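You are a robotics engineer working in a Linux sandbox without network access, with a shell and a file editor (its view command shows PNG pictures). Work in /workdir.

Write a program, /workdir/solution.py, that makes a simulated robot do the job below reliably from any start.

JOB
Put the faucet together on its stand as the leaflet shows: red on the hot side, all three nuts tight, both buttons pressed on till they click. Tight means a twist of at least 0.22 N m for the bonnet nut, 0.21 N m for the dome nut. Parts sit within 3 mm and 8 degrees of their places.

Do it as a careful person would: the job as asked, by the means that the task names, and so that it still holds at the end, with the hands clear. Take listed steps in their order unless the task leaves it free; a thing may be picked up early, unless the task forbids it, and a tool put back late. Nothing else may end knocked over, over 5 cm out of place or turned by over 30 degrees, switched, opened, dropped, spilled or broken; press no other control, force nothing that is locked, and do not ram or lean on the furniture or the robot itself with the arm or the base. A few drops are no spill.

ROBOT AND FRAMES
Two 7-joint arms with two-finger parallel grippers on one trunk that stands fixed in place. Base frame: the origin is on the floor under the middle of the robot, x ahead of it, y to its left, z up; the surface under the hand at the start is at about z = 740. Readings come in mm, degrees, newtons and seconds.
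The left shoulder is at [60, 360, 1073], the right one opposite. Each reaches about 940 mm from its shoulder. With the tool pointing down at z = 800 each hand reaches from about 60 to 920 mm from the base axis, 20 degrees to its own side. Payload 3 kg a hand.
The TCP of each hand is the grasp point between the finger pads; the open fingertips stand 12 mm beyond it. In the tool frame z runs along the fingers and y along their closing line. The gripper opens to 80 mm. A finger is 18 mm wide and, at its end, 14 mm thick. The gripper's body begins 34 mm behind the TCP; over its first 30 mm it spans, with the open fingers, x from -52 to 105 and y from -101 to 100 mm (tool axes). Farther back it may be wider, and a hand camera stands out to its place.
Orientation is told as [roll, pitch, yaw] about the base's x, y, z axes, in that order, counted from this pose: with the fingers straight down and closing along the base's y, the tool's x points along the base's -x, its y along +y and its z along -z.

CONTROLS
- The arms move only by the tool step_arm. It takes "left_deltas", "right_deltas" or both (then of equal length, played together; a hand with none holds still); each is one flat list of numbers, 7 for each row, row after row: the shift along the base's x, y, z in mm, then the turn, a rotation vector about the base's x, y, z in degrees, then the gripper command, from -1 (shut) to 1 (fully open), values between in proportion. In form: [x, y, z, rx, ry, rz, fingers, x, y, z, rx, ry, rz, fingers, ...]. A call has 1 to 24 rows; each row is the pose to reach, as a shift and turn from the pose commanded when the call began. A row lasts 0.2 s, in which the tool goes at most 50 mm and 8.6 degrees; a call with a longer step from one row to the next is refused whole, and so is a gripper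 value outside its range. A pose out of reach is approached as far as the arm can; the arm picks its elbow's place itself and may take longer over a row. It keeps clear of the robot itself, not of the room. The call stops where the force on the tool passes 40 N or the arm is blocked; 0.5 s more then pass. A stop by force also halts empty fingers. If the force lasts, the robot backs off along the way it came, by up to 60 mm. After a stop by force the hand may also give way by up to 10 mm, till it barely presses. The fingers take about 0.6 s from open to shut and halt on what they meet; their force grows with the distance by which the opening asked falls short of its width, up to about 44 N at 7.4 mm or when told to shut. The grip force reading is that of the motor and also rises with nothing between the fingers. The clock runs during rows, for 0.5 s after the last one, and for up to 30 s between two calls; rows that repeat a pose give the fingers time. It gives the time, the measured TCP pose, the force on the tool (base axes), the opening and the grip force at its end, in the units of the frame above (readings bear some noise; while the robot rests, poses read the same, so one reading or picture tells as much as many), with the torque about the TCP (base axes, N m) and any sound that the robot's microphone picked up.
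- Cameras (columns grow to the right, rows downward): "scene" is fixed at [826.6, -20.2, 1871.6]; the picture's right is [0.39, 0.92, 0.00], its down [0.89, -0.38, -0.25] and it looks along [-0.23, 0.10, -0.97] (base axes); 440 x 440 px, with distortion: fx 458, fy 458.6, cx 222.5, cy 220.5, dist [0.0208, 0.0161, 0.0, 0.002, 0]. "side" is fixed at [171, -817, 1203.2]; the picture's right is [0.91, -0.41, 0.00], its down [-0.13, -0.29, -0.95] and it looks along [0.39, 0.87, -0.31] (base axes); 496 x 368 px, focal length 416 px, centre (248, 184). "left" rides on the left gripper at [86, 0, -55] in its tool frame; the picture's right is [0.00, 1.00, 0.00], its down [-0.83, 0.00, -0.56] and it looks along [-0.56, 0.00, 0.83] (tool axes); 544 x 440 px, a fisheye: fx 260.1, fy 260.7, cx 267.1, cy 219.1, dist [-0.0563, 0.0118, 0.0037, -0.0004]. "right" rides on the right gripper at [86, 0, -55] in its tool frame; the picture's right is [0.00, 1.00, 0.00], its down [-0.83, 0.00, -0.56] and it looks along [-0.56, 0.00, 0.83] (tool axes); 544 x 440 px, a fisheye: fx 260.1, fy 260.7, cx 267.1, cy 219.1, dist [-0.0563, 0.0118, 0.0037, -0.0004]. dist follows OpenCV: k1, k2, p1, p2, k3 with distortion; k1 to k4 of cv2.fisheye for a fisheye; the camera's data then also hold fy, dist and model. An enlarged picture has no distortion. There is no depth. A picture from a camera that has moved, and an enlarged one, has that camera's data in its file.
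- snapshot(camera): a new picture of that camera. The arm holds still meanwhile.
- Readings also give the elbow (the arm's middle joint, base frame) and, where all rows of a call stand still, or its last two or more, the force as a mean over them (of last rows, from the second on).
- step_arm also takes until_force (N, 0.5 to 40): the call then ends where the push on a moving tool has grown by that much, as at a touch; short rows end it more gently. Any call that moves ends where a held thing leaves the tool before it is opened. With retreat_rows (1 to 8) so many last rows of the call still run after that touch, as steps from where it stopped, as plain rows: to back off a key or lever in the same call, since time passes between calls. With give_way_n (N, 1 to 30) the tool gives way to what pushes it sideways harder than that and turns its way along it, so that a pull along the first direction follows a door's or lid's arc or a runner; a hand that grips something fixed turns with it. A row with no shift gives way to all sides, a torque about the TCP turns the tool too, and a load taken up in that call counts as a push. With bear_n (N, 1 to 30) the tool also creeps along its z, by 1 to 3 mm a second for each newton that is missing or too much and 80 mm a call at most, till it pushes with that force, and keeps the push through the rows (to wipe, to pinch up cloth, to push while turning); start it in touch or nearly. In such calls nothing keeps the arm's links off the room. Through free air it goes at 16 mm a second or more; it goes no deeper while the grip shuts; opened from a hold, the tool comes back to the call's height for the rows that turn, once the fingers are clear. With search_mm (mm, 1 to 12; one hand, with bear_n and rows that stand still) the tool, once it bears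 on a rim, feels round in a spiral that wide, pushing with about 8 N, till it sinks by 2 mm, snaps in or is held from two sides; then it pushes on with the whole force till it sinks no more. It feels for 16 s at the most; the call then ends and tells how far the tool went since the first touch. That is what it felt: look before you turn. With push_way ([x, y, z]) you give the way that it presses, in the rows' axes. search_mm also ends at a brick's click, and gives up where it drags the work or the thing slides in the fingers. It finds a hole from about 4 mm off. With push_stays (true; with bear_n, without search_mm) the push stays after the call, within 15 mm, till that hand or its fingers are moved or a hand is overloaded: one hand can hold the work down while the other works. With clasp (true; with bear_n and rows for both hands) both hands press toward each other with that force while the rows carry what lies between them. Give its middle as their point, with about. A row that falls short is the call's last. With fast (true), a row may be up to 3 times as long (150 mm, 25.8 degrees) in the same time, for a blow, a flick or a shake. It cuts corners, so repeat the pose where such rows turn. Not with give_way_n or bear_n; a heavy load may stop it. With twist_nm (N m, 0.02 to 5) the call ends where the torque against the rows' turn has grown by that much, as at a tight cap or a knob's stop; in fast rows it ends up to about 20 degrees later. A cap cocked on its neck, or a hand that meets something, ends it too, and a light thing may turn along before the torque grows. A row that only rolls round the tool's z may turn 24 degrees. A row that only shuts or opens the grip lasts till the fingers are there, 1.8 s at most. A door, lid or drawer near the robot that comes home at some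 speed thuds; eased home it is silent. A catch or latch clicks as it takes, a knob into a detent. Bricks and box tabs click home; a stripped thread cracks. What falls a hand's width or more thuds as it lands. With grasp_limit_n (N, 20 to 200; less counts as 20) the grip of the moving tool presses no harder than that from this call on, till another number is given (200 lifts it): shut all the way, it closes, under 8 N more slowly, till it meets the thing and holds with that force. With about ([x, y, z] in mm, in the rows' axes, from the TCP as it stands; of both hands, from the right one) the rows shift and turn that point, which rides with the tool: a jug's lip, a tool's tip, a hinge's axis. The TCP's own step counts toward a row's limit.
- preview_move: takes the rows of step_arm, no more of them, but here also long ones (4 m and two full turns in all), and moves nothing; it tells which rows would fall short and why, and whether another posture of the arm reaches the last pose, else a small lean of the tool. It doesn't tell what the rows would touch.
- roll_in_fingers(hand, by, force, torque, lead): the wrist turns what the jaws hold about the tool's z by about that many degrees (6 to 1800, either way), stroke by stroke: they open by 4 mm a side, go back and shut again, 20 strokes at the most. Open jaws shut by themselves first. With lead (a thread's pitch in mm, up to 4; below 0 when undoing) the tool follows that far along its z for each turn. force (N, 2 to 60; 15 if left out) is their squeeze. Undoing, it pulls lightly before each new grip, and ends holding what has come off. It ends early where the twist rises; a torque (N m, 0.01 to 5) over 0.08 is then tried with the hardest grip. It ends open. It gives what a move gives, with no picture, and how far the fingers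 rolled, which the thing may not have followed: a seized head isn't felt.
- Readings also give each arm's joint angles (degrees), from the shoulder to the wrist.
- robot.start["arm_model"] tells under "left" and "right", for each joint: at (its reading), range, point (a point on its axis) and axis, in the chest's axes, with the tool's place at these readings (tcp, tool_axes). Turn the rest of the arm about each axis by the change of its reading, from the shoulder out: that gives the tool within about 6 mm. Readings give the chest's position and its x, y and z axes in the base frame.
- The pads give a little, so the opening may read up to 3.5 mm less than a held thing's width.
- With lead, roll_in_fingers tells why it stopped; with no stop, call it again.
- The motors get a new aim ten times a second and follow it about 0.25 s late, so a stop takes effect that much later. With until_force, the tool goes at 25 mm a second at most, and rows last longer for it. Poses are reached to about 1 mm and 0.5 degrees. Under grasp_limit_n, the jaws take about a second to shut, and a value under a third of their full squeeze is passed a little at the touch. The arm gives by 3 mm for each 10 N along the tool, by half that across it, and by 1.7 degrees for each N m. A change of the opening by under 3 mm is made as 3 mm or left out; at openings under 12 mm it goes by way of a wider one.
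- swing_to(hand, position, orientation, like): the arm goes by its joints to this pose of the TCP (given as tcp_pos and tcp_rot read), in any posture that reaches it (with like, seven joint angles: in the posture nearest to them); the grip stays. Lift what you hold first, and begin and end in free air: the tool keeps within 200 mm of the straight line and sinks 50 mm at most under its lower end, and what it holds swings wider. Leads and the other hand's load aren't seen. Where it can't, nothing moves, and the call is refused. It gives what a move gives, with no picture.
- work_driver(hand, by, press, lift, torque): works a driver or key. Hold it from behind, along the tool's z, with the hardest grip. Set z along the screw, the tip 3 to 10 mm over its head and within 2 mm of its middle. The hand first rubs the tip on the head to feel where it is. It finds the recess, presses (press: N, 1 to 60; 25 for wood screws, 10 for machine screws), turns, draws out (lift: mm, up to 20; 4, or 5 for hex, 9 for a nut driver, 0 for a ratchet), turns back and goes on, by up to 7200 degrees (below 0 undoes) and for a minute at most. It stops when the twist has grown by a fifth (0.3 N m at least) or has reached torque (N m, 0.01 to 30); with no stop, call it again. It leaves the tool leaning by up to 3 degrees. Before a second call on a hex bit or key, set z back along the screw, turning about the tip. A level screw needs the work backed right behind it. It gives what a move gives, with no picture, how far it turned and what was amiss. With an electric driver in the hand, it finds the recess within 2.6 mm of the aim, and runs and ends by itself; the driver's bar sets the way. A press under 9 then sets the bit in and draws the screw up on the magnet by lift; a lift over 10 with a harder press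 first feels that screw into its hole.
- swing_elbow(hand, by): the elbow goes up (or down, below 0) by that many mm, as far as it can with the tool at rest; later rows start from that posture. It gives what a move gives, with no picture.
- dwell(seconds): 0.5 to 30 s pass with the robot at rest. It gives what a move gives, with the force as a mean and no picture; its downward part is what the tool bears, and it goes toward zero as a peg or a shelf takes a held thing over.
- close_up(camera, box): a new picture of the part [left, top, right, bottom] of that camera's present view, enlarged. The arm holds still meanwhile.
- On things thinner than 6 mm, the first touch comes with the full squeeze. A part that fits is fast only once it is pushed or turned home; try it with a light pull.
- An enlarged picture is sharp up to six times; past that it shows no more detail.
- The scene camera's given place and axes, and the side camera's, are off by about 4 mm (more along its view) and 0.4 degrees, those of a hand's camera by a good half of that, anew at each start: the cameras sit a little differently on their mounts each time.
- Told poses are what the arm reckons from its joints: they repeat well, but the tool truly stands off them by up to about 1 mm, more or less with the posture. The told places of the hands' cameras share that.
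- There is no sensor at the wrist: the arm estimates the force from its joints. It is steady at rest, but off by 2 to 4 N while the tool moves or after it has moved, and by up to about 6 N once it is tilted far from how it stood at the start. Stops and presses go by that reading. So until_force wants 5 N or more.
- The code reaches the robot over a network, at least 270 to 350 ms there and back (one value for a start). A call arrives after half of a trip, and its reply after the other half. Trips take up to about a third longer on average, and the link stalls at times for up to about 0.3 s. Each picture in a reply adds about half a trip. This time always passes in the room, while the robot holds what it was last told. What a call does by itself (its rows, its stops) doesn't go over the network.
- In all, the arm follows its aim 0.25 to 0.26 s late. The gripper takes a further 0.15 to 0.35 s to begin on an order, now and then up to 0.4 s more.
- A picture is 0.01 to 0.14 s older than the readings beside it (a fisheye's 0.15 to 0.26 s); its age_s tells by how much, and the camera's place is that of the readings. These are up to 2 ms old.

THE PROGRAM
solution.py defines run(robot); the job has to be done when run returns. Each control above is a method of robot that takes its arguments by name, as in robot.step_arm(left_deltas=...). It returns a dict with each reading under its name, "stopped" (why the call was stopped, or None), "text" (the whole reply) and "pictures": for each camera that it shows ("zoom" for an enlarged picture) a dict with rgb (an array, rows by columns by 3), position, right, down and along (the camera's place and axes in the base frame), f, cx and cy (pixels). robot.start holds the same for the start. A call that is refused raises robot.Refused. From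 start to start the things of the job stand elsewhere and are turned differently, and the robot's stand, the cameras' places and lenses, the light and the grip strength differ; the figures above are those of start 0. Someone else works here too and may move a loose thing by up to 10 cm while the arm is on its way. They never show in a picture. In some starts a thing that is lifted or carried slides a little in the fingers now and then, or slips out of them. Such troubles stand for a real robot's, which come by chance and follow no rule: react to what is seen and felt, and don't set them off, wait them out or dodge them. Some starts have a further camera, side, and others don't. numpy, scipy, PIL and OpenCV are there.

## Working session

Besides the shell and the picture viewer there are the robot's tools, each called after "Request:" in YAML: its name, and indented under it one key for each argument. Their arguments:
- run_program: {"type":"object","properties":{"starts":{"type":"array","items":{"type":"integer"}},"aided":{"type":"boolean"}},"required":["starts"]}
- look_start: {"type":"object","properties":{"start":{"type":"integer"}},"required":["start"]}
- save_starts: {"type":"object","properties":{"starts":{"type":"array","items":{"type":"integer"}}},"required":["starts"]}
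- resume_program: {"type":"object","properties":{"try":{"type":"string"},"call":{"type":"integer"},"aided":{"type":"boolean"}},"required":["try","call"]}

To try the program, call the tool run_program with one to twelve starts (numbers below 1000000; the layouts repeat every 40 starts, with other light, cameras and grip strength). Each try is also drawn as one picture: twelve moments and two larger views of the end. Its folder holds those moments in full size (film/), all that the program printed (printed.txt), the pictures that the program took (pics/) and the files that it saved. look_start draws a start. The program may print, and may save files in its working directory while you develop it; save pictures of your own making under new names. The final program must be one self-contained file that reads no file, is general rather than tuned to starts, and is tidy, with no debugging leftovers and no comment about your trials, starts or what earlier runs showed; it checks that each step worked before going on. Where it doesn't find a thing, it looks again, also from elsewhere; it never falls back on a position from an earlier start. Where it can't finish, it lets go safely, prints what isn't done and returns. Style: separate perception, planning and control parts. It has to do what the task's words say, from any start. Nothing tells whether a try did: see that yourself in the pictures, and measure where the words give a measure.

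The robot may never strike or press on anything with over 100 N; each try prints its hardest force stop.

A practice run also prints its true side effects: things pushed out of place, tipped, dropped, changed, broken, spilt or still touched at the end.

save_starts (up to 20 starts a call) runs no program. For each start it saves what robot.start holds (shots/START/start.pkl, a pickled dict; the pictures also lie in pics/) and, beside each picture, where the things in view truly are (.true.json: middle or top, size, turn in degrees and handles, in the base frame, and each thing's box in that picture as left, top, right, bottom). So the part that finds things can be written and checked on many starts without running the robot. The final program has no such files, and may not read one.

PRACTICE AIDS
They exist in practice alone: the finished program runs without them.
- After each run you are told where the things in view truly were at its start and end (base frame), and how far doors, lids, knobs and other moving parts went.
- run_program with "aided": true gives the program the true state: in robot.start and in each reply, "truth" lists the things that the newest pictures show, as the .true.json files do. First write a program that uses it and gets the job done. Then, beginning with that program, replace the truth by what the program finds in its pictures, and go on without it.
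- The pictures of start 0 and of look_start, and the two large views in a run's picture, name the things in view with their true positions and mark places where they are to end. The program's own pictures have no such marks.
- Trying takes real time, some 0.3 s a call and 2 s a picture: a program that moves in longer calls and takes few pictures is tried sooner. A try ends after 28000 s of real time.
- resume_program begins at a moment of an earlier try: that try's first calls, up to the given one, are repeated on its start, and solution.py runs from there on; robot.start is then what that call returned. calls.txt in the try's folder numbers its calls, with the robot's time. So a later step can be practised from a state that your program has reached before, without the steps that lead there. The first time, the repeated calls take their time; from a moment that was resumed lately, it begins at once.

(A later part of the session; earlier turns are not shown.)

```bash
cd /workdir/dev; cat p1_geometry.py p2_shapes.py
```

```text
"""Put a two-handle faucet together on its stand, in the leaflet's order.

Parts of the program: geometry, shapes (the parts' drawings), perception (finding
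shapes in the hand cameras' pictures), planning (grasps that are free and in reach),
control (the arms' motions) and the job's steps.  Units: mm, degrees, N and N m.
"""
from contextlib import suppress
from dataclasses import dataclass, field, replace
from functools import cached_property

import cv2
import numpy as np
from scipy.spatial import cKDTree
from scipy.spatial.transform import Rotation

# ======================================================================== geometry

X, Y, Z = np.eye(3)
TOOL_DOWN = np.diag([-1.0, 1.0, -1.0])


def unit(v):
    v = np.asarray(v, float)
    return v / np.maximum(np.linalg.norm(v, axis=-1, keepdims=True), 1e-9)


def turn(rotvec):
    """The rotation matrix of a rotation vector in degrees."""
    return Rotation.from_rotvec(rotvec, degrees=True).as_matrix()


def rotvec_of(rotation):
    return Rotation.from_matrix(rotation).as_rotvec(degrees=True)


def turn_between(a, b):
    """The least rotation that takes direction a to direction b."""
    axis = np.cross(a, b)
    return turn(unit(axis) * np.degrees(np.arctan2(np.linalg.norm(axis), np.dot(a, b))))


def frame(position=(0, 0, 0), rotation=None):
    pose = np.eye(4)
    pose[:3, 3] = position
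    if rotation is not None:
        pose[:3, :3] = rotation
    return pose


def inverse(pose):
    return frame(-pose[:3, 3] @ pose[:3, :3], pose[:3, :3].T)


def carry(pose, points):
    """Points of a frame, told in that frame's parent."""
    return np.asarray(points, float) @ pose[:3, :3].T + pose[:3, 3]


def shifted(pose, shift):
    return frame(pose[:3, 3] + shift, pose[:3, :3])


def at_height(pose, z):
    return shifted(pose, Z * (z - pose[2, 3]))


def heading(direction):
    return np.degrees(np.arctan2(direction[1], direction[0]))


def tilt_of(pose):
    return np.degrees(np.arccos(np.clip(pose[2, 2], -1, 1)))


def apart(a, b):
    """The level distance between two poses."""
    return np.linalg.norm(a[:2, 3] - b[:2, 3])


def alike(a, b, distance, angle):
    """Whether two poses are within a level distance and an angle of each other."""
    return apart(a, b) < distance and np.linalg.norm(rotvec_of(a[:3, :3] @ b[:3, :3].T)) < angle


def wrap(angle, period=360.0):
    return (angle + period / 2) % period - period / 2


def ramp(value, low, high):
    return np.clip((value - low) / (high - low), 0, 1)


class Cylinder:
    def __init__(self, start, end, radius):
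        self.start, self.end, self.radius = np.array(start, float), np.array(end, float), radius
        self.length = np.linalg.norm(self.end - self.start)
        self.axis = unit(self.end - self.start)
        bulge = radius * np.sqrt(np.maximum(1 - self.axis ** 2, 0))
        self.bounds = np.minimum(self.start, self.end) - bulge, np.maximum(self.start, self.end) + bulge

    def distance(self, points):
        offset = points - (self.start + self.end) / 2
        along = offset @ self.axis
        out = np.sqrt(np.maximum(np.sum(offset ** 2, -1) - along ** 2, 0)) - self.radius
        past = np.abs(along) - self.length / 2
        return np.hypot(np.maximum(out, 0), np.maximum(past, 0)) + np.minimum(np.maximum(out, past), 0)

    def skin(self, spacing):
        rings = [(self.radius, z) for z in np.linspace(0, self.length, int(self.length / spacing) + 2)]
        rings += [(r, z) for r in np.arange(1, self.radius, spacing) for z in (0, self.length)]
        points = np.vstack([circle(r, z, count=max(6, int(6.3 * r / spacing)))[0] for r, z in rings])
        return carry(frame(self.start, turn_between(Z, self.axis)), points)

    def outline(self, eye):
        """The two straight edges that an eye sees at the cylinder's sides."""
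        toward = eye - self.start - self.axis * ((eye - self.start) @ self.axis)
        near = min(self.radius / max(np.linalg.norm(toward), 1e-6), 1.0)
        across = np.cross(self.axis, unit(toward)) * np.sqrt(1 - near ** 2)
        sides = [self.radius * (unit(toward) * near + way * across) for way in (1, -1)]
        return [line(self.start + side, self.end + side, 2.5) for side in sides]


class Box:
    def __init__(self, low, high):
        self.bounds = self.low, self.high = np.array(low, float), np.array(high, float)

    def distance(self, points):
        past = np.maximum(self.low - points, points - self.high)
        return np.linalg.norm(np.maximum(past, 0), axis=-1) + np.minimum(past.max(-1), 0)

    def skin(self, spacing):
        ticks = [np.linspace(a, b, int((b - a) / spacing) + 2) for a, b in zip(self.low, self.high)]
        points = np.stack(np.meshgrid(*ticks), -1).reshape(-1, 3)
        return points[self.distance(points) > -1e-6]


def line(start, end, spacing=4.0):
    """An edge, as points and their tangents."""
    start, end = np.array(start, float), np.array(end, float)
    count = max(2, int(np.linalg.norm(end - start) / spacing))
    steps = (np.arange(count)[:, None] + 0.5) / count
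    return start + steps * (end - start), np.tile(unit(end - start), (count, 1))


def loop(points):
    return points, unit(np.roll(points, -1, 0) - np.roll(points, 1, 0))


def circle(radius, z, x=0.0, y=0.0, count=36, lobes=0, depth=0.0):
    angle = (np.arange(count) + 0.5) * 2 * np.pi / count
    radius = radius - depth * (1 + np.cos(lobes * angle)) / 2
    return loop(np.stack([x + radius * np.cos(angle), y + radius * np.sin(angle), z + 0 * angle], 1))


def rectangle(x0, x1, y0, y1, z, spacing=4.0, corner=0.0):
    return [line((x0 + corner, y, z), (x1 - corner, y, z), spacing) for y in (y0, y1)] + \
           [line((x, y0 + corner, z), (x, y1 - corner, z), spacing) for x in (x0, x1)]


def patch(x0, x1, y0, y1, z, spacing=3.0):
    """Points that fill a level rectangle."""
    xs, ys = np.meshgrid(np.arange(x0 + 1, x1, spacing), np.arange(y0 + 1, y1, spacing))
    return np.stack([xs.ravel(), ys.ravel(), np.full(xs.size, float(z))], 1)


def band(inner, outer, z, x=0.0, y=0.0):
    """Points that fill a level ring."""
    return np.vstack([circle(r, z, x, y, max(8, int(3 * r)))[0] for r in np.arange(inner, outer + 0.1, 1.5)])


def border(x0, x1, y0, y1, z):
    """Points just outside a level rectangle."""
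    return np.vstack([edge[0] for gap in (4, 7) for edge in rectangle(x0 - gap, x1 + gap, y0 - gap, y1 + gap, z)])


# ========================================================================== shapes

TABLE_Z = 740.0
DECK_HEIGHT = 50.0
VALVE_Y, VALVE_TOP, POST_TOP, ROD_X = 51.0, 30.0, 75.0, 22.0


@dataclass(eq=False)
class Shape:
    """A rigid thing in its own frame: z is up and 0 at its foot."""
    name: str
    solids: list
    edges: list = field(default_factory=list)      # sharp edges, as points and tangents
    barrels: list = field(default_factory=list)    # cylinders whose sides show as edges
    paint: list = field(default_factory=list)      # (colour, weight, points); below 0: not that colour
    period: float = 0.0                            # it looks the same after this turn; 0 if round
    rests: tuple = (frame(),)                      # its poses when it lies at the table's origin
    spacing: float = 4.0                           # of the points that stand for its surface
    leans: bool = False                            # it is long enough to lie half on something else
    tumbled_from: 'Shape' = None                   # the part of which this is the look when it has fallen over

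    @property
    def part(self):
        return self.tumbled_from or self

    @property
    def round(self):
        """Whether it hardly matters how it is turned about its z."""
        return self.period <= 90

    @cached_property
    def skin(self):
        return np.vstack([solid.skin(self.spacing) for solid in self.solids])

    @cached_property
    def middle(self):
        """The middle of its main colour, else of its body."""
        points = self.paint[0][2] if self.paint else self.skin
        return (points.min(0) + points.max(0)) / 2

    @cached_property
    def height(self):
        return self.skin[:, 2].max()

    @cached_property
    def radius(self):
        return np.linalg.norm(self.skin[:, :2], axis=1).max()

    @cached_property
    def span(self):
        """How far round its middle a picture of it should reach."""
        return np.abs(self.skin - self.middle).max() + 14

    def distance(self, points):
        return np.min([solid.distance(points) for solid in self.solids], axis=0)

    def outline(self, eye):
        curves = self.edges + [edge for barrel in self.barrels for edge in barrel.outline(eye)]
        return np.vstack([curve[0] for curve in curves]), np.vstack([curve[1] for curve in curves])


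def upright(radius, low, high, x=0.0, y=0.0):
    return Cylinder((x, y, low), (x, y, high), radius)


def disc_paint(colour, inner, outer, z):
    return [(colour, 1.0, band(inner + 1.5, outer - 1.5, z)), (colour, -1.0, band(outer + 4, outer + 7, z))]


def make_stand():
    """Its origin is where the post meets the deck; the hot side is +y and the spout points to -x."""
    valves = [upright(13.8, 0, VALVE_TOP, y=y) for y in (VALVE_Y, -VALVE_Y)]
    hot, cold = (-40.5, -29.7, 34.2, 67.9, 0), (-40.5, -29.7, -67.9, -34.2, 0)
    deck = (-42.2, 46, -100, 100, 0)
    blank = patch(*deck, spacing=5)
    return Shape(
        'stand',
        [Box((-42.2, -100, -10), (46, 100, 0)), Box((-35, -90, -46), (39, 90, -10)),
         Box((-52, -115, -50), (52, 115, -45)), upright(7.9, 0, 63), upright(5, 63, POST_TOP), *valves],
        rectangle(*deck) + rectangle(*hot, 2) + rectangle(*cold, 2),
        [upright(7.8, 14, 58)] + [upright(13.75, 13, 27, y=y) for y in (VALVE_Y, -VALVE_Y)],
        [('white', 0.6, blank[(np.abs(blank[:, 0] - 2) > 22) | (np.abs(blank[:, 1]) > 75)]),
         ('white', -0.6, border(*deck)), ('red', 0.25, patch(*hot)), ('blue', 0.25, patch(*cold)),
         ('brass', 0.2, np.vstack([band(1, 9, 0, y=y) for y in (VALVE_Y, 0, -VALVE_Y)]))],
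        360, (frame(Z * DECK_HEIGHT),))


def make_strip(name, colour, thickness, ribs=()):
    """The gasket and the deck plate: the origin is the middle hole, and the small hole lies at +x."""
    holes = [(14.7, 0, VALVE_Y), (14.7, 0, -VALVE_Y), (8.7, 0, 0), (4.0, ROD_X, 0)]
    outer = (-24, 31, -83, 83, thickness)
    face = patch(-22, 30, -78, 79, thickness)
    for radius, x, y in holes:
        face = face[np.hypot(face[:, 0] - x, face[:, 1] - y) > radius + 1.5]
    return Shape(
        name, [Box((-24, -83, 0), (31, 83, thickness)), *ribs],
        rectangle(*outer, corner=16) + [circle(r, thickness, x, y, 32 if r > 5 else 20) for r, x, y in holes],
        [], [(colour, 1.0, face), (colour, -0.5, border(*outer)),
             (colour, -0.5, np.vstack([band(1, 10, thickness, y=y) for y in (VALVE_Y, -VALVE_Y)]))],
        360, leans=True)


def make_cartridge(colour):
    return Shape(
        colour + ' cartridge', [upright(9.9, 0, 20), upright(4, 20, 59)],
        [circle(9.8, 19.3), circle(3.9, 58.2, count=16)],
        [upright(9.9, 9, 19), upright(4, 24, 57)], disc_paint(colour, 2.5, 10, 16))


def make_button(colour):
    return Shape(colour + ' button', [upright(10.9, 0, 9.3), upright(9.4, 9.3, 11)],
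                 [circle(9.4, 11), circle(10.9, 9.3), circle(10.9, 4.8), circle(10.9, 0)],
                 [upright(10.9, 1, 9)], disc_paint(colour, -0.5, 11, 9))


def make_spout():
    """Its origin is under the hub; the outlet is at -x and the lift rod's guide at +x."""
    bends = [(-13, 0, 29.3), (-60, 0, 50.5), (-95, 0, 55.7), (-105, 0, 38)]
    tubes = [Cylinder(a, b, 9.8) for a, b in zip(bends, bends[1:])]
    solids = [upright(15, 0, 49), upright(7.5, 0, 19, ROD_X), *tubes]
    plane = patch(-130, 45, -15, 85, 0, 2.0)[:, [0, 2, 1]]
    gap = np.min([solid.distance(plane) for solid in solids], axis=0)
    rests = tuple(frame(Z * 15, turn(Y * -3.3) @ turn(X * way)) for way in (90, -90))
    return Shape(
        'spout', solids, [circle(15, 0), circle(15, 49), circle(8.1, 49, count=24),
                          circle(7.5, 0, ROD_X, count=16), circle(7.5, 19, ROD_X, count=16)],
        solids, [('pale', 1.0, plane[gap < -3]), ('pale', -1.0, plane[(gap > 3) & (gap < 9)])], 360, rests, leans=True)


STAND = make_stand()
GASKET = make_strip('gasket', 'black', 3)
PLATE = make_strip('deck plate', 'pale', 9, [Box((18, y - 1.5, 9), (30, y + 1.5, 14)) for y in (-10, 10)])
SEAT = Shape('valve seat', [upright(9.9, 0, 10)], [circle(9.8, 9.7), circle(9.8, 0.3), circle(4.9, 10, count=20)],
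             [upright(9.9, 1, 9)], disc_paint('black', 3, 10, 6))
CARTRIDGES = {colour: make_cartridge(colour) for colour in ('red', 'blue')}
BONNET = Shape('bonnet nut', [upright(17, 0, 16)],
               [circle(18, 15.7, count=72, lobes=12, depth=1.2), circle(5.3, 15.7, count=24)],
               [], disc_paint('brass', 6, 17, 16), 30)
SPOUT = make_spout()
DOME = Shape('dome nut', [upright(14, 0, 14.8), upright(11, 14.8, 18)],
             [circle(11, 18), circle(14, 14.8), circle(13.8, 0)], [], disc_paint('pale', -0.5, 13, 16))
SLEEVE = Shape('trim sleeve', [upright(22.4, 0, 30)], [circle(22.2, 29.8, count=60), circle(5.3, 30, count=24)],
               [], disc_paint('pale', 6, 22, 30))
HANDLE = Shape('handle', [upright(20.5, 0, 24)],
               [circle(21, 23.8, count=64, lobes=8, depth=1.2), circle(4.5, 24, count=24)],
               [], disc_paint('pale', 5, 20, 24), 45)
BUTTONS = {colour: make_button(colour) for colour in ('red', 'blue')}
ROD = Shape('lift rod', [upright(2.6, 0, 100.7), upright(7.3, 100.7, 113.5), upright(5.5, 113.5, 116)],
            [circle(2.6, 0), circle(7.3, 100.7), circle(7.3, 113.5), circle(5.5, 116)],
            [upright(2.6, 2, 98), upright(7.3, 102, 113)])
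ROD_TIP = Shape('rod tip', ROD.solids, [circle(2.6, 0, count=24)], [upright(2.6, 0.5, 14)])
PAST_ROD_TIP = Shape('past the rod tip', ROD.solids, [], [upright(2.6, -14, -3)])
ROD_SOCKET = np.array([55.0, 0.0, 12.0])
HOLDER = Shape('rod holder', [Box((-75, -30, 0), (75, 30, 10)), upright(12, 10, 38, ROD_SOCKET[0]),
                              upright(7, 10, 33, -20.5)],
               [*rectangle(-75, 75, -30, 30, 10), circle(12, 38, ROD_SOCKET[0]), circle(7, 33, -20.5)], [],
               [('dark', 1.0, patch(-74, 75, -29, 30, 10)), ('dark', -1.0, border(-75, 75, -30, 30, 10))], 360)
RACK = Shape('rack', [Box((-75, -50, 0), (75, 50, 6))] + [Box((-75, y - 5, 6), (75, y + 5, 18)) for y in (-30, 30)],
             rectangle(-75, 75, -50, 50, 6) + [edge for y in (-30, 30) for edge in rectangle(-75, 75, y - 5, y + 5, 18)],
             [], [('brass', 1.0, patch(-74, 75, -49, 50, 8)), ('brass', -1.0, border(-75, 75, -50, 50, 8))], 180)
LEAFLET = Shape('leaflet', [Box((0, -210, 0), (4, 210, 300))],
                [line((0, -210, 0), (0, 210, 0), 8)] + [line((0, y, 0), (0, y, 90)) for y in (-210, 210)], [],
                [('white', 1.0, patch(2, 14, -205, 205, 0)[:, [2, 1, 0]]),
                 ('white', -0.7, patch(-28, -6, -205, 205, 0)[:, [2, 1, 0]]),
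                 ('white', -0.3, np.vstack([patch(2, 14, y, y + 24, 0) for y in (-240, 216)])[:, [2, 1, 0]])],
                360, (frame(Z * 2, turn(Y * 35)),), spacing=12)

LOOSE_PARTS = {GASKET: 1, PLATE: 1, SEAT: 2, CARTRIDGES['red']: 1, CARTRIDGES['blue']: 1, BONNET: 2, SPOUT: 1,
               DOME: 1, SLEEVE: 2, HANDLE: 2, BUTTONS['red']: 1, BUTTONS['blue']: 1, ROD: 1}

# The edges that show at a round part's foot, and its colour.
FEET = {SEAT: ([circle(4.9, 0, count=20)], 'black'),
        BONNET: ([circle(18, 0.3, count=72, lobes=12, depth=1.2), circle(14.7, 0, count=48)], 'brass'),
        DOME: ([circle(14, 0), circle(5, 0, count=24)], 'pale'),
        SLEEVE: ([circle(22.2, 0.2, count=60), circle(20, 0, count=60)], 'pale'),
        HANDLE: ([circle(21, 0.2, count=64, lobes=8, depth=1.2), circle(4.5, 0, count=24)], 'pale'),
        ROD: ([], 'pale'), **{shape: ([circle(9.8, 0.3)], colour) for colour, shape in CARTRIDGES.items()},
        **{shape: ([circle(4.3, 0, count=30)], colour) for colour, shape in BUTTONS.items()}}


def on_its_side(shape):
    foot, colour = FEET[shape]
    plane = patch(-shape.radius - 9, shape.radius + 9, -9, shape.height + 9, 0, 1.0)[:, [0, 2, 1]]
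    gap, stem = shape.distance(plane), (plane[:, 2] > 20) & (shape in CARTRIDGES.values())
    paint = [(colour, 1.0, plane[(gap < -1.2) & ~stem]), (colour, -1.0, plane[(gap > 3) & (gap < 7)])]
    if stem.any():
        paint = [(colour, 0.6, paint[0][2]), ('brass', 0.6, plane[(gap < -1.2) & stem]), paint[1]]
    rest = frame(Z * 2.6, turn(X * 87.3)) if shape is ROD else frame(Z * shape.radius, turn(X * 90))
    return replace(shape, edges=shape.edges + foot, barrels=shape.solids, paint=paint, period=360, rests=(rest,),
                   leans=shape is ROD, tumbled_from=shape)


def upside_down(shape):
    foot, colour = FEET[shape]
    return replace(shape, edges=foot + [circle(10.9, 0)] * (shape in BUTTONS.values()), barrels=[],
                   paint=disc_paint(colour, 4, shape.radius, 2), rests=(frame(Z * shape.height, turn(X * 180)),),
                   tumbled_from=shape)


ON_ITS_SIDE = {shape: on_its_side(shape) for shape in FEET}
UPSIDE_DOWN = {shape: upside_down(shape) for shape in (BONNET, DOME, SLEEVE, *BUTTONS.values())}
EITHER_WAY_UP = (SEAT, HANDLE)


def looks_of(part):
    """The shapes that a part may show on the table."""
    return [part] * (part is not ROD) + [forms[part] for forms in (ON_ITS_SIDE, UPSIDE_DOWN) if part in forms]


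@dataclass(eq=False)
class Thing:
    shape: Shape
    pose: np.ndarray
    score: float = 0.0

    @property
    def position(self):
        return self.pose[:3, 3]

    @property
    def skin(self):
        return carry(self.pose, self.shape.skin)

    @property
    def middle(self):
        return carry(self.pose, self.shape.middle)

    def distance(self, points):
        return self.shape.distance(carry(inverse(self.pose), points))


FINGERTIP = 12.0
PALM = [Box((-20, -101, -62), (20, 101, -35)), Box((-29, -102, -112), (29, 102, -62)),
        Box((-53, -15, -86), (-28, 15, -45)), Box((73, -16, -88), (111, 16, -49)), Box((28, -8, -102), (76, 8, -70)),
        upright(55, -260, -112)]


def gripper(opening):
    """The hand's shape in the tool frame."""
    fingers = []
    for way in (1, -1):
        for width, inner, outer, back, front in ((9, 0, 14.5, -9, FINGERTIP), (10.5, 6, 21, -18, -9),
                                                 (11, 10, 27, -36, -18)):
            near, far = sorted(way * (opening / 2 + y) for y in (inner, outer))
            fingers.append(Box((-width, near, back), (width, far, front)))
    return Shape('gripper', fingers + PALM)
```

```bash
cd /workdir/dev; cat harness.py; cat build.py; cat xfull.py; ls
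```

```text
# ---- dev harness
import pickle, io, base64, zlib, time
from PIL import Image
np.set_printoptions(precision=2, suppress=True, linewidth=200)
def nm(sh): return sh.name + ('' if sh.tumbled_from is None else '/up' if sh.round else '/side')
SHAPES = {nm(s): s for s in [STAND, HOLDER, RACK, LEAFLET, *LOOSE_PARTS, *ON_ITS_SIDE.values(), *UPSIDE_DOWN.values()]}
class Counted:
    def __init__(s, robot, n=0): s.r, s.n, s.start, s.Refused, s.last = robot, n, robot.start, robot.Refused, robot.start
    def __getattr__(s, k):
        def f(**a):
            s.n += 1; r = getattr(s.r, k)(**a); s.last = r
            try: note(s.n, k, a, r)
            except Exception as e: print('note failed', repr(e))
            return r
        return f
def note(n, k, a, r):
    with open('replies.txt', 'a') as fh:
        h = 'left' if 'left_deltas' in a or 'left' in (a.get('camera'), a.get('hand')) else 'right'; d = a.get(h + '_deltas', [])
        opts = {x: round(float(y), 1) if isinstance(y, float) else y for x, y in a.items() if 'deltas' not in x and x != 'camera'}
        if k == 'close_up': fh.write('%d close_up %s\n   truth %s\n' % (n, h[0], [(t['name'], t['centre'], t['tilt']) for t in r.get('truth', []) if np.linalg.norm(np.subtract(t['centre'], r['pictures']['zoom']['position'])) < 200]))
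        else: fh.write('%d %s %s rows%d %s %s -> %s %s F%s o%s j%s %s\n' % (n, k, h[0], len(d) // 7, np.round(d[-7:], 1).tolist(), opts, r.get(h + '_tcp_pos'), r.get(h + '_tcp_rot'), r.get(h + '_force'), r.get(h + '_opening'), np.round(r.get(h + '_joint angles', [])).astype(int).tolist(), extra(r)))
    if 'heard' in r.get('text', ''): print('   [%d]' % n, extra(r)[:80])
def extra(r):
    return ' | '.join(l[:260] for l in r['text'].split('\n') if not l.startswith(('clock', 'left_', 'right_', 'chest', 'left joints', 'right joints')))
ROBOT = None; SHOWN = [0]
def fmt(a):
    if isinstance(a, Thing): return '%s@%s y%.1f t%.1f s%.2f' % (nm(a.shape), a.position.round(1), heading(a.pose[:, 0]), tilt_of(a.pose), a.score)
    if isinstance(a, (float, np.floating)): return '%.2f' % a
    return str(a)
def log(*a, show=None):
    print('[%d]' % ROBOT.n, *map(fmt, a))
    if show:
        view, things = show[:2]; im = view.rgb.astype(np.uint8).copy()
        for t in things:
            for u in Trace(view, t, show[2] if len(show) > 2 else ()).pixels: cv2.circle(im, tuple((u * 16).astype(int).tolist()), 12, (255, 0, 255), -1, cv2.LINE_AA, 4)
        Image.fromarray(im).save('v%03d.jpg' % ROBOT.n, quality=88)
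class P(pickle.Pickler):
    def persistent_id(s, o):
        if isinstance(o, Shape): return nm(o)
        if isinstance(o, Link): return 'link'
        if isinstance(o, type) and o.__module__ == Link.__module__: return 'class ' + o.__name__
class U(pickle.Unpickler):
    def persistent_load(s, k): return s.link if k == 'link' else globals()[k[6:]] if k.startswith('class ') else SHAPES[k]
def save(job, name, **more):
    with open('ck_%s_%d.pkl' % (name, ROBOT.n), 'wb') as f: P(f).dump((ROBOT.n, {k: v for k, v in job.__dict__.items() if k != 'views'}, more))
    print('[%d] checkpoint %s' % (ROBOT.n, name))
def begin(robot):
    global ROBOT
    ROBOT = Counted(robot)
    if not CHECKPOINT: return Job(ROBOT), {}
    u = U(io.BytesIO(base64.b64decode(CHECKPOINT))); u.link = Link(ROBOT); n, d, more = u.load()
    ROBOT.n = n; job = Job.__new__(Job); job.__dict__.update(d)
    job.planner = Planner(job.scene, {a.side: a.reach for a in job.arms})
    for a in job.arms: a.__dict__.setdefault('commanded', a.aim); a.__dict__.setdefault('width', 0)
    job.__dict__.setdefault('surveys', 1); job.scene.__dict__.setdefault('upset', False)
    return job, more
def state(arm, tag=''):
    r = ROBOT.last
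    print('[%d]' % ROBOT.n, tag, 'F', arm.reading('force'), 'T', arm.reading('wrist_torque'), 'o', arm.opening, extra(r).replace("the force on the tool changed by as much as was asked; the commanded pose now lies on the row's line, as far along as the tool got", 'F'))
def side(job, name=None, half=70, up=35):
    p = SIDE; c = job.scene.stand['right'][:3, 3] + Z * up; q = carry(inverse(pose_of_picture(p)), c); u = np.array([p['cx'], p['cy']]) + p['f'] * q[:2] / q[2]; h = p['f'] * half / q[2]
    r = ROBOT.close_up(camera='side', box=[int(x) for x in (*(u - h), *(u + h))]); Image.fromarray(r['pictures']['zoom']['rgb']).save('s%03d.jpg' % ROBOT.n, quality=88)
    print('[%d] side' % ROBOT.n, [(t['name'], t['centre'], t['yaw'], t['tilt'], t['foot_top_z']) for t in r.get('truth', []) if (name is None or name in t['name']) and np.hypot(t['centre'][0] - c[0], t['centre'][1] - c[1]) < 70])
SIDE = dict(position=np.array([171, -817, 1203.2]), right=np.array([0.91, -0.41, 0.00]), down=np.array([-0.13, -0.29, -0.95]), along=np.array([0.39, 0.87, -0.31]), f=416, cx=248, cy=184)
def rel(job, arm, t=''):
    r = inverse(job.scene.stand[arm.side]) @ (arm.held.pose if arm.load else arm.pose)
    state(arm, '%s h %s y%.1f' % (t, r[:3, 3], heading(r[:, 0])))
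def go(job, arm, d, r=(0, 0, 0), **kw):
    arm.link.call('step_arm', **{arm.side + '_deltas': [float(v) for k in (.33, .66, 1, 1, 1) for v in (*(k * np.array(d)), *(k * np.array(r)), arm.fingers)]}, **kw); rel(job, arm, str(d))
    arm.aim = arm.commanded = frame(arm.commanded[:3, 3] + d, turn(np.array(r, float)) @ arm.commanded[:3, :3])
    if ROBOT.last['stopped']: arm.aim = arm.commanded = arm.pose

def fetch(job, step):
    arm = job.fetch(step); goal = job.hover(arm, step); job.align(arm, goal, step.entry + 1.5); return arm, goal
def leave(job, arm, step):
    arm.open(GRIPS[step.shape][1] + 7); side(job, step.shape.name.split()[-1]); arm.move(shifted(arm.aim, Z * 70)); job.scene.built.append(step.part)
def near(arm, name, r=12):
    return [(t['centre'][2], t['yaw']) for t in ROBOT.last.get('truth', []) if name in t['name'] and np.hypot(*(t['centre'] - arm.pose[:3, 3])[:2]) < r]
TRUE = {'gasket': 'deck gasket', 'spout': 'faucet spout', 'handle': 'faucet handle', 'red button': 'red index button', 'blue button': 'blue index button'}
def error(th):
    c = [t for t in ROBOT.last.get('truth', []) if t['name'] == TRUE.get(th.shape.name, th.shape.name)]
    if not c: return ''
    lo, hi = th.shape.skin.min(0), th.shape.skin.max(0); m = carry(th.pose, (lo + hi) / 2); t = min(c, key=lambda t: np.linalg.norm(m - t['centre'])); d = m - t['centre']
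    return '%s %s tilt %s' % ('ERR' if np.linalg.norm(d) > 3 and th.shape is not SPOUT else 'err', d.round(1), t['tilt'])
def check(job, step):
    if not job.scene.stand: return ''
    if step is None: return extra(ROBOT.last)[:300]
    return error(Thing(step.shape, job.scene.stand['right'] @ step.part.pose))
def resume(job):
    done = len(job.scene.built)
    try:
        for step in STEPS[done:]:
            job.attempt(job.carry_out, step); done += 1; save(job, 'step%d' % done)
    except Trouble as trouble: print('Giving up', trouble)
    job.attempt(job.withdraw); print('done', done)
import glob,sys,base64
d='/workdir/dev/'
src=''.join(open(f).read().rstrip()+'\n\n\n' for f in sorted(glob.glob(d+'p[0-9]_*.py')))
ck=''
if len(sys.argv)>2:
    f=glob.glob('/workdir/runs/%s_*/ck_%s_*.pkl'%(sys.argv[2],sys.argv[3]))[0]; print(f)
    ck=base64.b64encode(open(f,'rb').read()).decode()
open('/workdir/solution.py','w').write(src+open(d+'harness.py').read()+'CHECKPOINT=%r\n'%ck+open(d+sys.argv[1]).read())
def run(robot):
    job, m = begin(robot)
    try:
        if CHECKPOINT: return resume(job)
        undone = job.assemble()
        try: job.attempt(job.withdraw)
        except Trouble: pass
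        print(' ' * 4000); print('UNDONE', [s.title for s in undone][:2], 'clock', job.link.readings['clock'])
    except Exception as e:
        import traceback; print(traceback.format_exc()); print(' ' * 4000); print('CRASH', repr(e)[:200])
base0.py
base1.py
build.py
cal.pkl
data.py
drops.py
e1.py
e2.py
e3.py
e4.py
e5.py
e50.py
e51.py
e52.py
e53.py
e54.py
e55.py
e56.py
e57.py
e58.py
e59.py
e6.py
ed.py
fit0.py
fk.py
harness.py
joints.sh
lib.py
meas.py
mkscenes.py
off.py
p1_geometry.py
p2_shapes.py
p3_perception.py
p4_planning.py
p5_control.py
p6_job.py
pics.py
rep.sh
rv.py
scenes.pkl
slides.py
smoke.py
stands.txt
summ.sh
t1.py
t10.py
t11.py
t12.py
t13.py
t14.py
t15.py
t16.py
t17.py
t2.py
t20.py
t21.py
t22.py
t23.py
t3.py
t30.py
t31.py
t32.py
t33.py
t34.py
t35.py
t36.py
t4.py
t5.py
t6.py
t7.py
t8.py
t9.py
viz.py
x1.py
x2.py
x3.py
x40.py
xfull.py
```

```bash
cd /workdir/dev; cat summ.sh rep.sh; ./rep.sh 046_start19 66 115 200 70
```

```text
#!/bin/bash
for d in /workdir/runs/$1_*; do echo "== $d"; grep -a "Trouble:\|Giving\|tight\|set down\|sank.*\[.*[12]\.[24]\|UNDONE\|heard\|off \|survey\|Error\|in hand.*ERR" $d/printed.txt | grep -av "heard: snap" | cut -c1-${2:-130} | uniq | head -${3:-25}; done
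#!/bin/bash
# rep.sh run_dir from to
awk -v a=$2 -v b=$3 '$1+0>=a && $1+0<=b && $2!="close_up"' /workdir/runs/$1/replies.txt | sed "s/step_arm //; s/ j\[[^]]*\]//; s/o(\([0-9.]*\), \[[^]]*\])/o\1/; s/stops so far[^|]*|\?//; s/'until_force'/uf/; s/'grasp_limit_n': 200.0/G/; s/stopped in row \([0-9]*\) ([a-z]* hand): the force on the tool changed.*/UF\1/; s/, /,/g; s/\.0\b//g" | cut -c1-${4:-150} | head -${5:-30}
66 l rows7 [-0.7,0.8,-10,0,0,0,-1] {uf: 16.8} -> [629.1,99.2,848.2] [0.4,0.3,-89.8] F[-4,-0.3,15.5] o54.6 
67 l rows7 [-0.6,0.8,-10,0,0,0,-1] {uf: 18.5} -> [628.4,99.8,838.4] [0.7,0.5,-89.9] F[-0.8,-1.6,14.4] o54.6 
68 l rows6 [-0.1,0.3,-8.5,0,0,0,-1] {uf: 19.6} -> [628.5,100.2,830.6] [0.7,0.4,-89.9] F[-3,-2.4,15.2] o54.6 
69 l rows1 [-0.2,0.1,-0.7,0,0,0,-1] {uf: 18.8} -> [628.5,100.2,830.6] [0.7,0.4,-89.9] F[-6.2,-1.8,18.3] o54.6 
70 l rows1 [-0.1,0.1,-0.7,0,0,0,-1] {uf: 15.7} -> [628.5,100.2,830.6] [0.7,0.4,-89.9] F[-4.3,-1.6,19.6] o54.6 
71 l rows1 [0,0.1,-0.7,0,0,0,-1] {uf: 14.4} -> [628.5,100.2,830.6] [0.7,0.4,-89.9] F[-4.2,-1.5,19.6] o54.6 
72 l rows1 [0,0.1,-0.7,0,0,0,-1] {uf: 14.4} -> [628.5,100.1,830.6] [0.7,0.4,-89.9] F[-5.6,-0.4,21.6] o54.6 
73 l rows1 [0,0,-0.7,0,0,0,-1] {uf: 12.4} -> [628.5,100.1,830.6] [0.7,0.3,-89.9] F[-8.6,-0.8,24.5] o54.6 
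74 l rows1 [0,0,-0.7,0,0,0,-1] {uf: 9.5} -> [628.5,100.1,830.6] [0.7,0.3,-89.9] F[-8.5,-0.5,24.3] o54.6 
75 l rows1 [0,0,-0.7,0,0,0,-1] {uf: 9.7} -> [628.5,100.1,830.6] [0.7,0.3,-89.9] F[-9.3,-0.3,26.5] o54.6 
76 l rows1 [2.1,-2,14.3,0,0,0,-1] {} -> [628.5,100.1,830.6] [0.3,0.6,-89.9] F[-2.5,0.2,-0.1] o54.6 
77 l rows1 [0,0,0,0,0,0,0.6] {} -> [628.5,100,830.6] [0.3,0.6,-89.9] F[-3.1,-0.5,-0.2] o63.5 
78 l rows4 [0,0,79.5,0,0,0,0.6] {} -> [628.3,100.9,909.9] [0.3,0.6,-89.9] F[-1.3,-1.5,1.5] o63.5 
79 l rows13 [-248.4,419.4,150,-0.6,-0.3,89.9,0.6] {} -> [379.7,519.5,1060.1] [-0.2,0,0.2] F[-0.7,-2,1.1] o63.5 
80 r rows20 [219.1,564,-133.7,-54.5,-0.1,141.8,-0.5] {} -> [599.5,43.6,926.8] [-12.8,38.9,145.3] F[2.7,0.8,-0.3] o21.1 
81 r rows3 [21.9,56.4,-43.4,-10.9,-1.3,11,-0.5] {} -> [621,100.5,882.8] [-0.2,45,164.7] F[1.1,0.3,0.5] o21.1 
82 r rows3 [0.3,-0.1,-37.6,-0.1,0,0.1,-0.5] {} -> [621.1,100.7,845.9] [-0.2,45,164.7] F[2.6,0.2,-2.1] o21.1 
83 r rows7 [0.4,-0.6,-10.4,-0.1,0,0.1,-0.5] {uf: 34} -> [622.4,99.8,836.5] [0.1,44.7,165.3] F[1.3,0.2,3.6] o20.8 
84 r rows7 [-0.7,0.3,-10,0,0,0,-0.5] {uf: 28.3} -> [621.4,100.7,832.9] [-0.3,45.3,165] F[1.8,-1.2,15] o20.8 
85 r rows7 [0,-0.3,-10,0,0,0,-0.5] {uf: 16.9} -> [621.5,100.6,826] [-0.1,45.5,165] F[1.5,-4.3,21.8] o21.1 
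86 r rows7 [-0.1,-0.2,-10,0,0,0,-0.5] {uf: 10.1} -> [620.9,101.3,824] [0.4,45.6,165.5] F[1.8,1.4,0.4] o21.1  stopped in row 6 (right hand): the force on the tool passed its limit at 40 N (the readings
87 r rows5 [0,0,89,0,0,0,-0.5] {} -> [622,101.2,912.6] [0.2,45.5,165.3] F[1,0,-0.5] o21.1 
88 r rows3 [-0.1,-1,-29.9,0.3,0.5,-0.2,-0.5] {} -> [621.8,100.3,882.2] [0.1,45,165.2] F[1.7,0.9,-0.4] o21.1 
89 r rows3 [-0.2,-0,-37.2,0,-0,-0.1,-0.5] {} -> [621.3,100.4,845.9] [0.1,45,165.2] F[0.2,0,-0.6] o21.1 
90 r rows7 [0.2,-0.2,-10.4,0,-0,-0.1,-0.5] {uf: 34} -> [622,100.3,835.5] [0.1,45,164.7] F[0.3,0.7,0] o21.1 
91 r rows7 [-0.4,-0,-10,0,0,0,-0.5] {uf: 33.4} -> [621.7,100,825.5] [0.1,44.9,164.7] F[1.5,-0.1,-0.6] o21.1 
92 r rows7 [-0.2,0.2,-10,0,0,0,-0.5] {uf: 34} -> [621.7,100.2,824] [0.3,45.4,164.8] F[-1.4,-5.4,16.6] o21.4 
93 r rows7 [-0.2,0,-10,0,0,0,-0.5] {uf: 16.8} -> [621.7,100.2,822.3] [0.5,45.8,164.9] F[-2.3,-8,32.4] o21.4 
94 r rows1 [-0.2,0,-0.4,0,0,0,-0.5] {uf: 5} -> [621.7,100.2,822] [0.6,45.9,165] F[-2.4,-8.4,33.8] o21.4 
95 r rows1 [1.2,-0.2,17.2,0,0,0,-0.5] {} -> [621.7,100,822.5] [0.4,45,164.9] F[2.1,0.1,0.7] o21.1 
96 r rows5 [0,0,90.8,0,0,0,-0.5] {} -> [621.2,100.1,912.2] [0.1,44.9,164.8] F[-0.7,1.3,-0.7] o21.1 
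97 r rows2 [0,0.1,-29.6,0,-0.1,0.1,-0.5] {} -> [621.5,100.8,883.9] [-0.2,45.2,164.8] F[1,2.3,1.2] o21.1 
98 r rows3 [-0,-0.3,-38.2,-0.1,0.1,0,-0.5] {} -> [622.4,99.3,845.1] [-0.2,45.2,164.8] F[1.7,-0.4,-0.1] o21.1 
99 r rows7 [-1.3,1.2,-9.9,-0.1,0.1,0,-0.5] {uf: 34} -> [621.2,100.5,835.4] [0.2,44.9,165.2] F[0.5,1.5,-1.8] o21.1 
100 r rows7 [0.2,-0.2,-10,0,0,0,-0.5] {uf: 35.7} -> [621,100.5,824.9] [0.3,44.8,165.2] F[1.2,2.2,0] o21.1 
101 r rows7 [0.3,-0.2,-10,0,0,0,-0.5] {uf: 33.9} -> [621.3,100.7,822.1] [0.4,45.1,165.2] F[-1.3,-0.9,13.7] o21.7 
102 r rows7 [0.1,-0.3,-10,0,0,0,-0.5] {uf: 20.2} -> [620.4,101.2,822] [0.3,45.2,165.1] F[0.4,1,4] o21.1  UF7
103 r rows5 [0,0,90.8,0,0,0,-0.5] {} -> [621,99.6,911.7] [0,44.8,164.8] F[2.6,1.1,-0.9] o21.1 
104 r rows2 [0.4,0.2,-29.3,-0,-0.1,0.1,-0.5] {} -> [622,100.4,883.2] [0,44.9,164.8] F[1.7,0.6,-1] o21.1 
105 r rows3 [-0.3,-0.1,-37.8,-0,-0.1,0.1,-0.5] {} -> [621.2,99.8,845] [0,44.9,164.8] F[2,0.7,1.6] o21.1 
106 r rows7 [0.3,0.6,-9.9,-0,-0.1,0.1,-0.5] {uf: 34} -> [621.5,101.2,835.3] [0,44.9,164.8] F[1.6,2.1,-0.5] o21.1 
107 r rows7 [-0.1,-0.7,-10,0,0,0,-0.5] {uf: 36.1} -> [621.9,100.3,825.2] [0,44.9,164.8] F[1.9,0.1,0.1] o21.1 
108 r rows7 [-0.3,-0,-10,0,0,0,-0.5] {uf: 35.5} -> [621.9,100.5,822.2] [0.3,45.5,165.4] F[1.5,-2,13.1] o21.1 
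109 r rows7 [-0.3,-0.2,-10,0,0,0,-0.5] {uf: 22.5} -> [621.9,100.7,821.8] [0.6,46,165.6] F[-2.6,-7.8,33.2] o21.4 
110 r rows1 [-0.3,-0.3,-1,0,0,0,-0.5] {uf: 5} -> [621.9,100.5,821.7] [0.7,46.1,165.7] F[-2.8,-8.1,34.8] o21.4 
111 r rows1 [1.4,1.1,17.4,0,0,0,-0.5] {} -> [621.9,100.3,822.2] [0.3,45.1,165.5] F[1.3,0.2,0.8] o21.1 
112 r rows5 [0,0,91.1,0,0,0,-0.5] {} -> [621.7,100,912] [0.1,45,165.3] F[3,-0.2,-0.6] o21.1 
113 l rows1 [0.2,0.3,-0.1,0.1,0,-0.1,0.7] {} -> [379.8,519.4,1060] [-0.1,0,0] F[-1.4,-1.4,0.8] o68.5 
114 r rows1 [0.1,0.3,0.5,0,-0,-0.2,-0.3] {} -> [622.3,101.3,912.9] [0,45.1,164.8] F[2.3,1.3,-0.7] o26 
115 r rows20 [-219.9,-564.1,133.8,64.3,-2.6,-137.6,-0.3] {} -> [402.9,-462.6,1045.8] [-2.1,-3.6,15] F[2,2,-1.4] o26 
```

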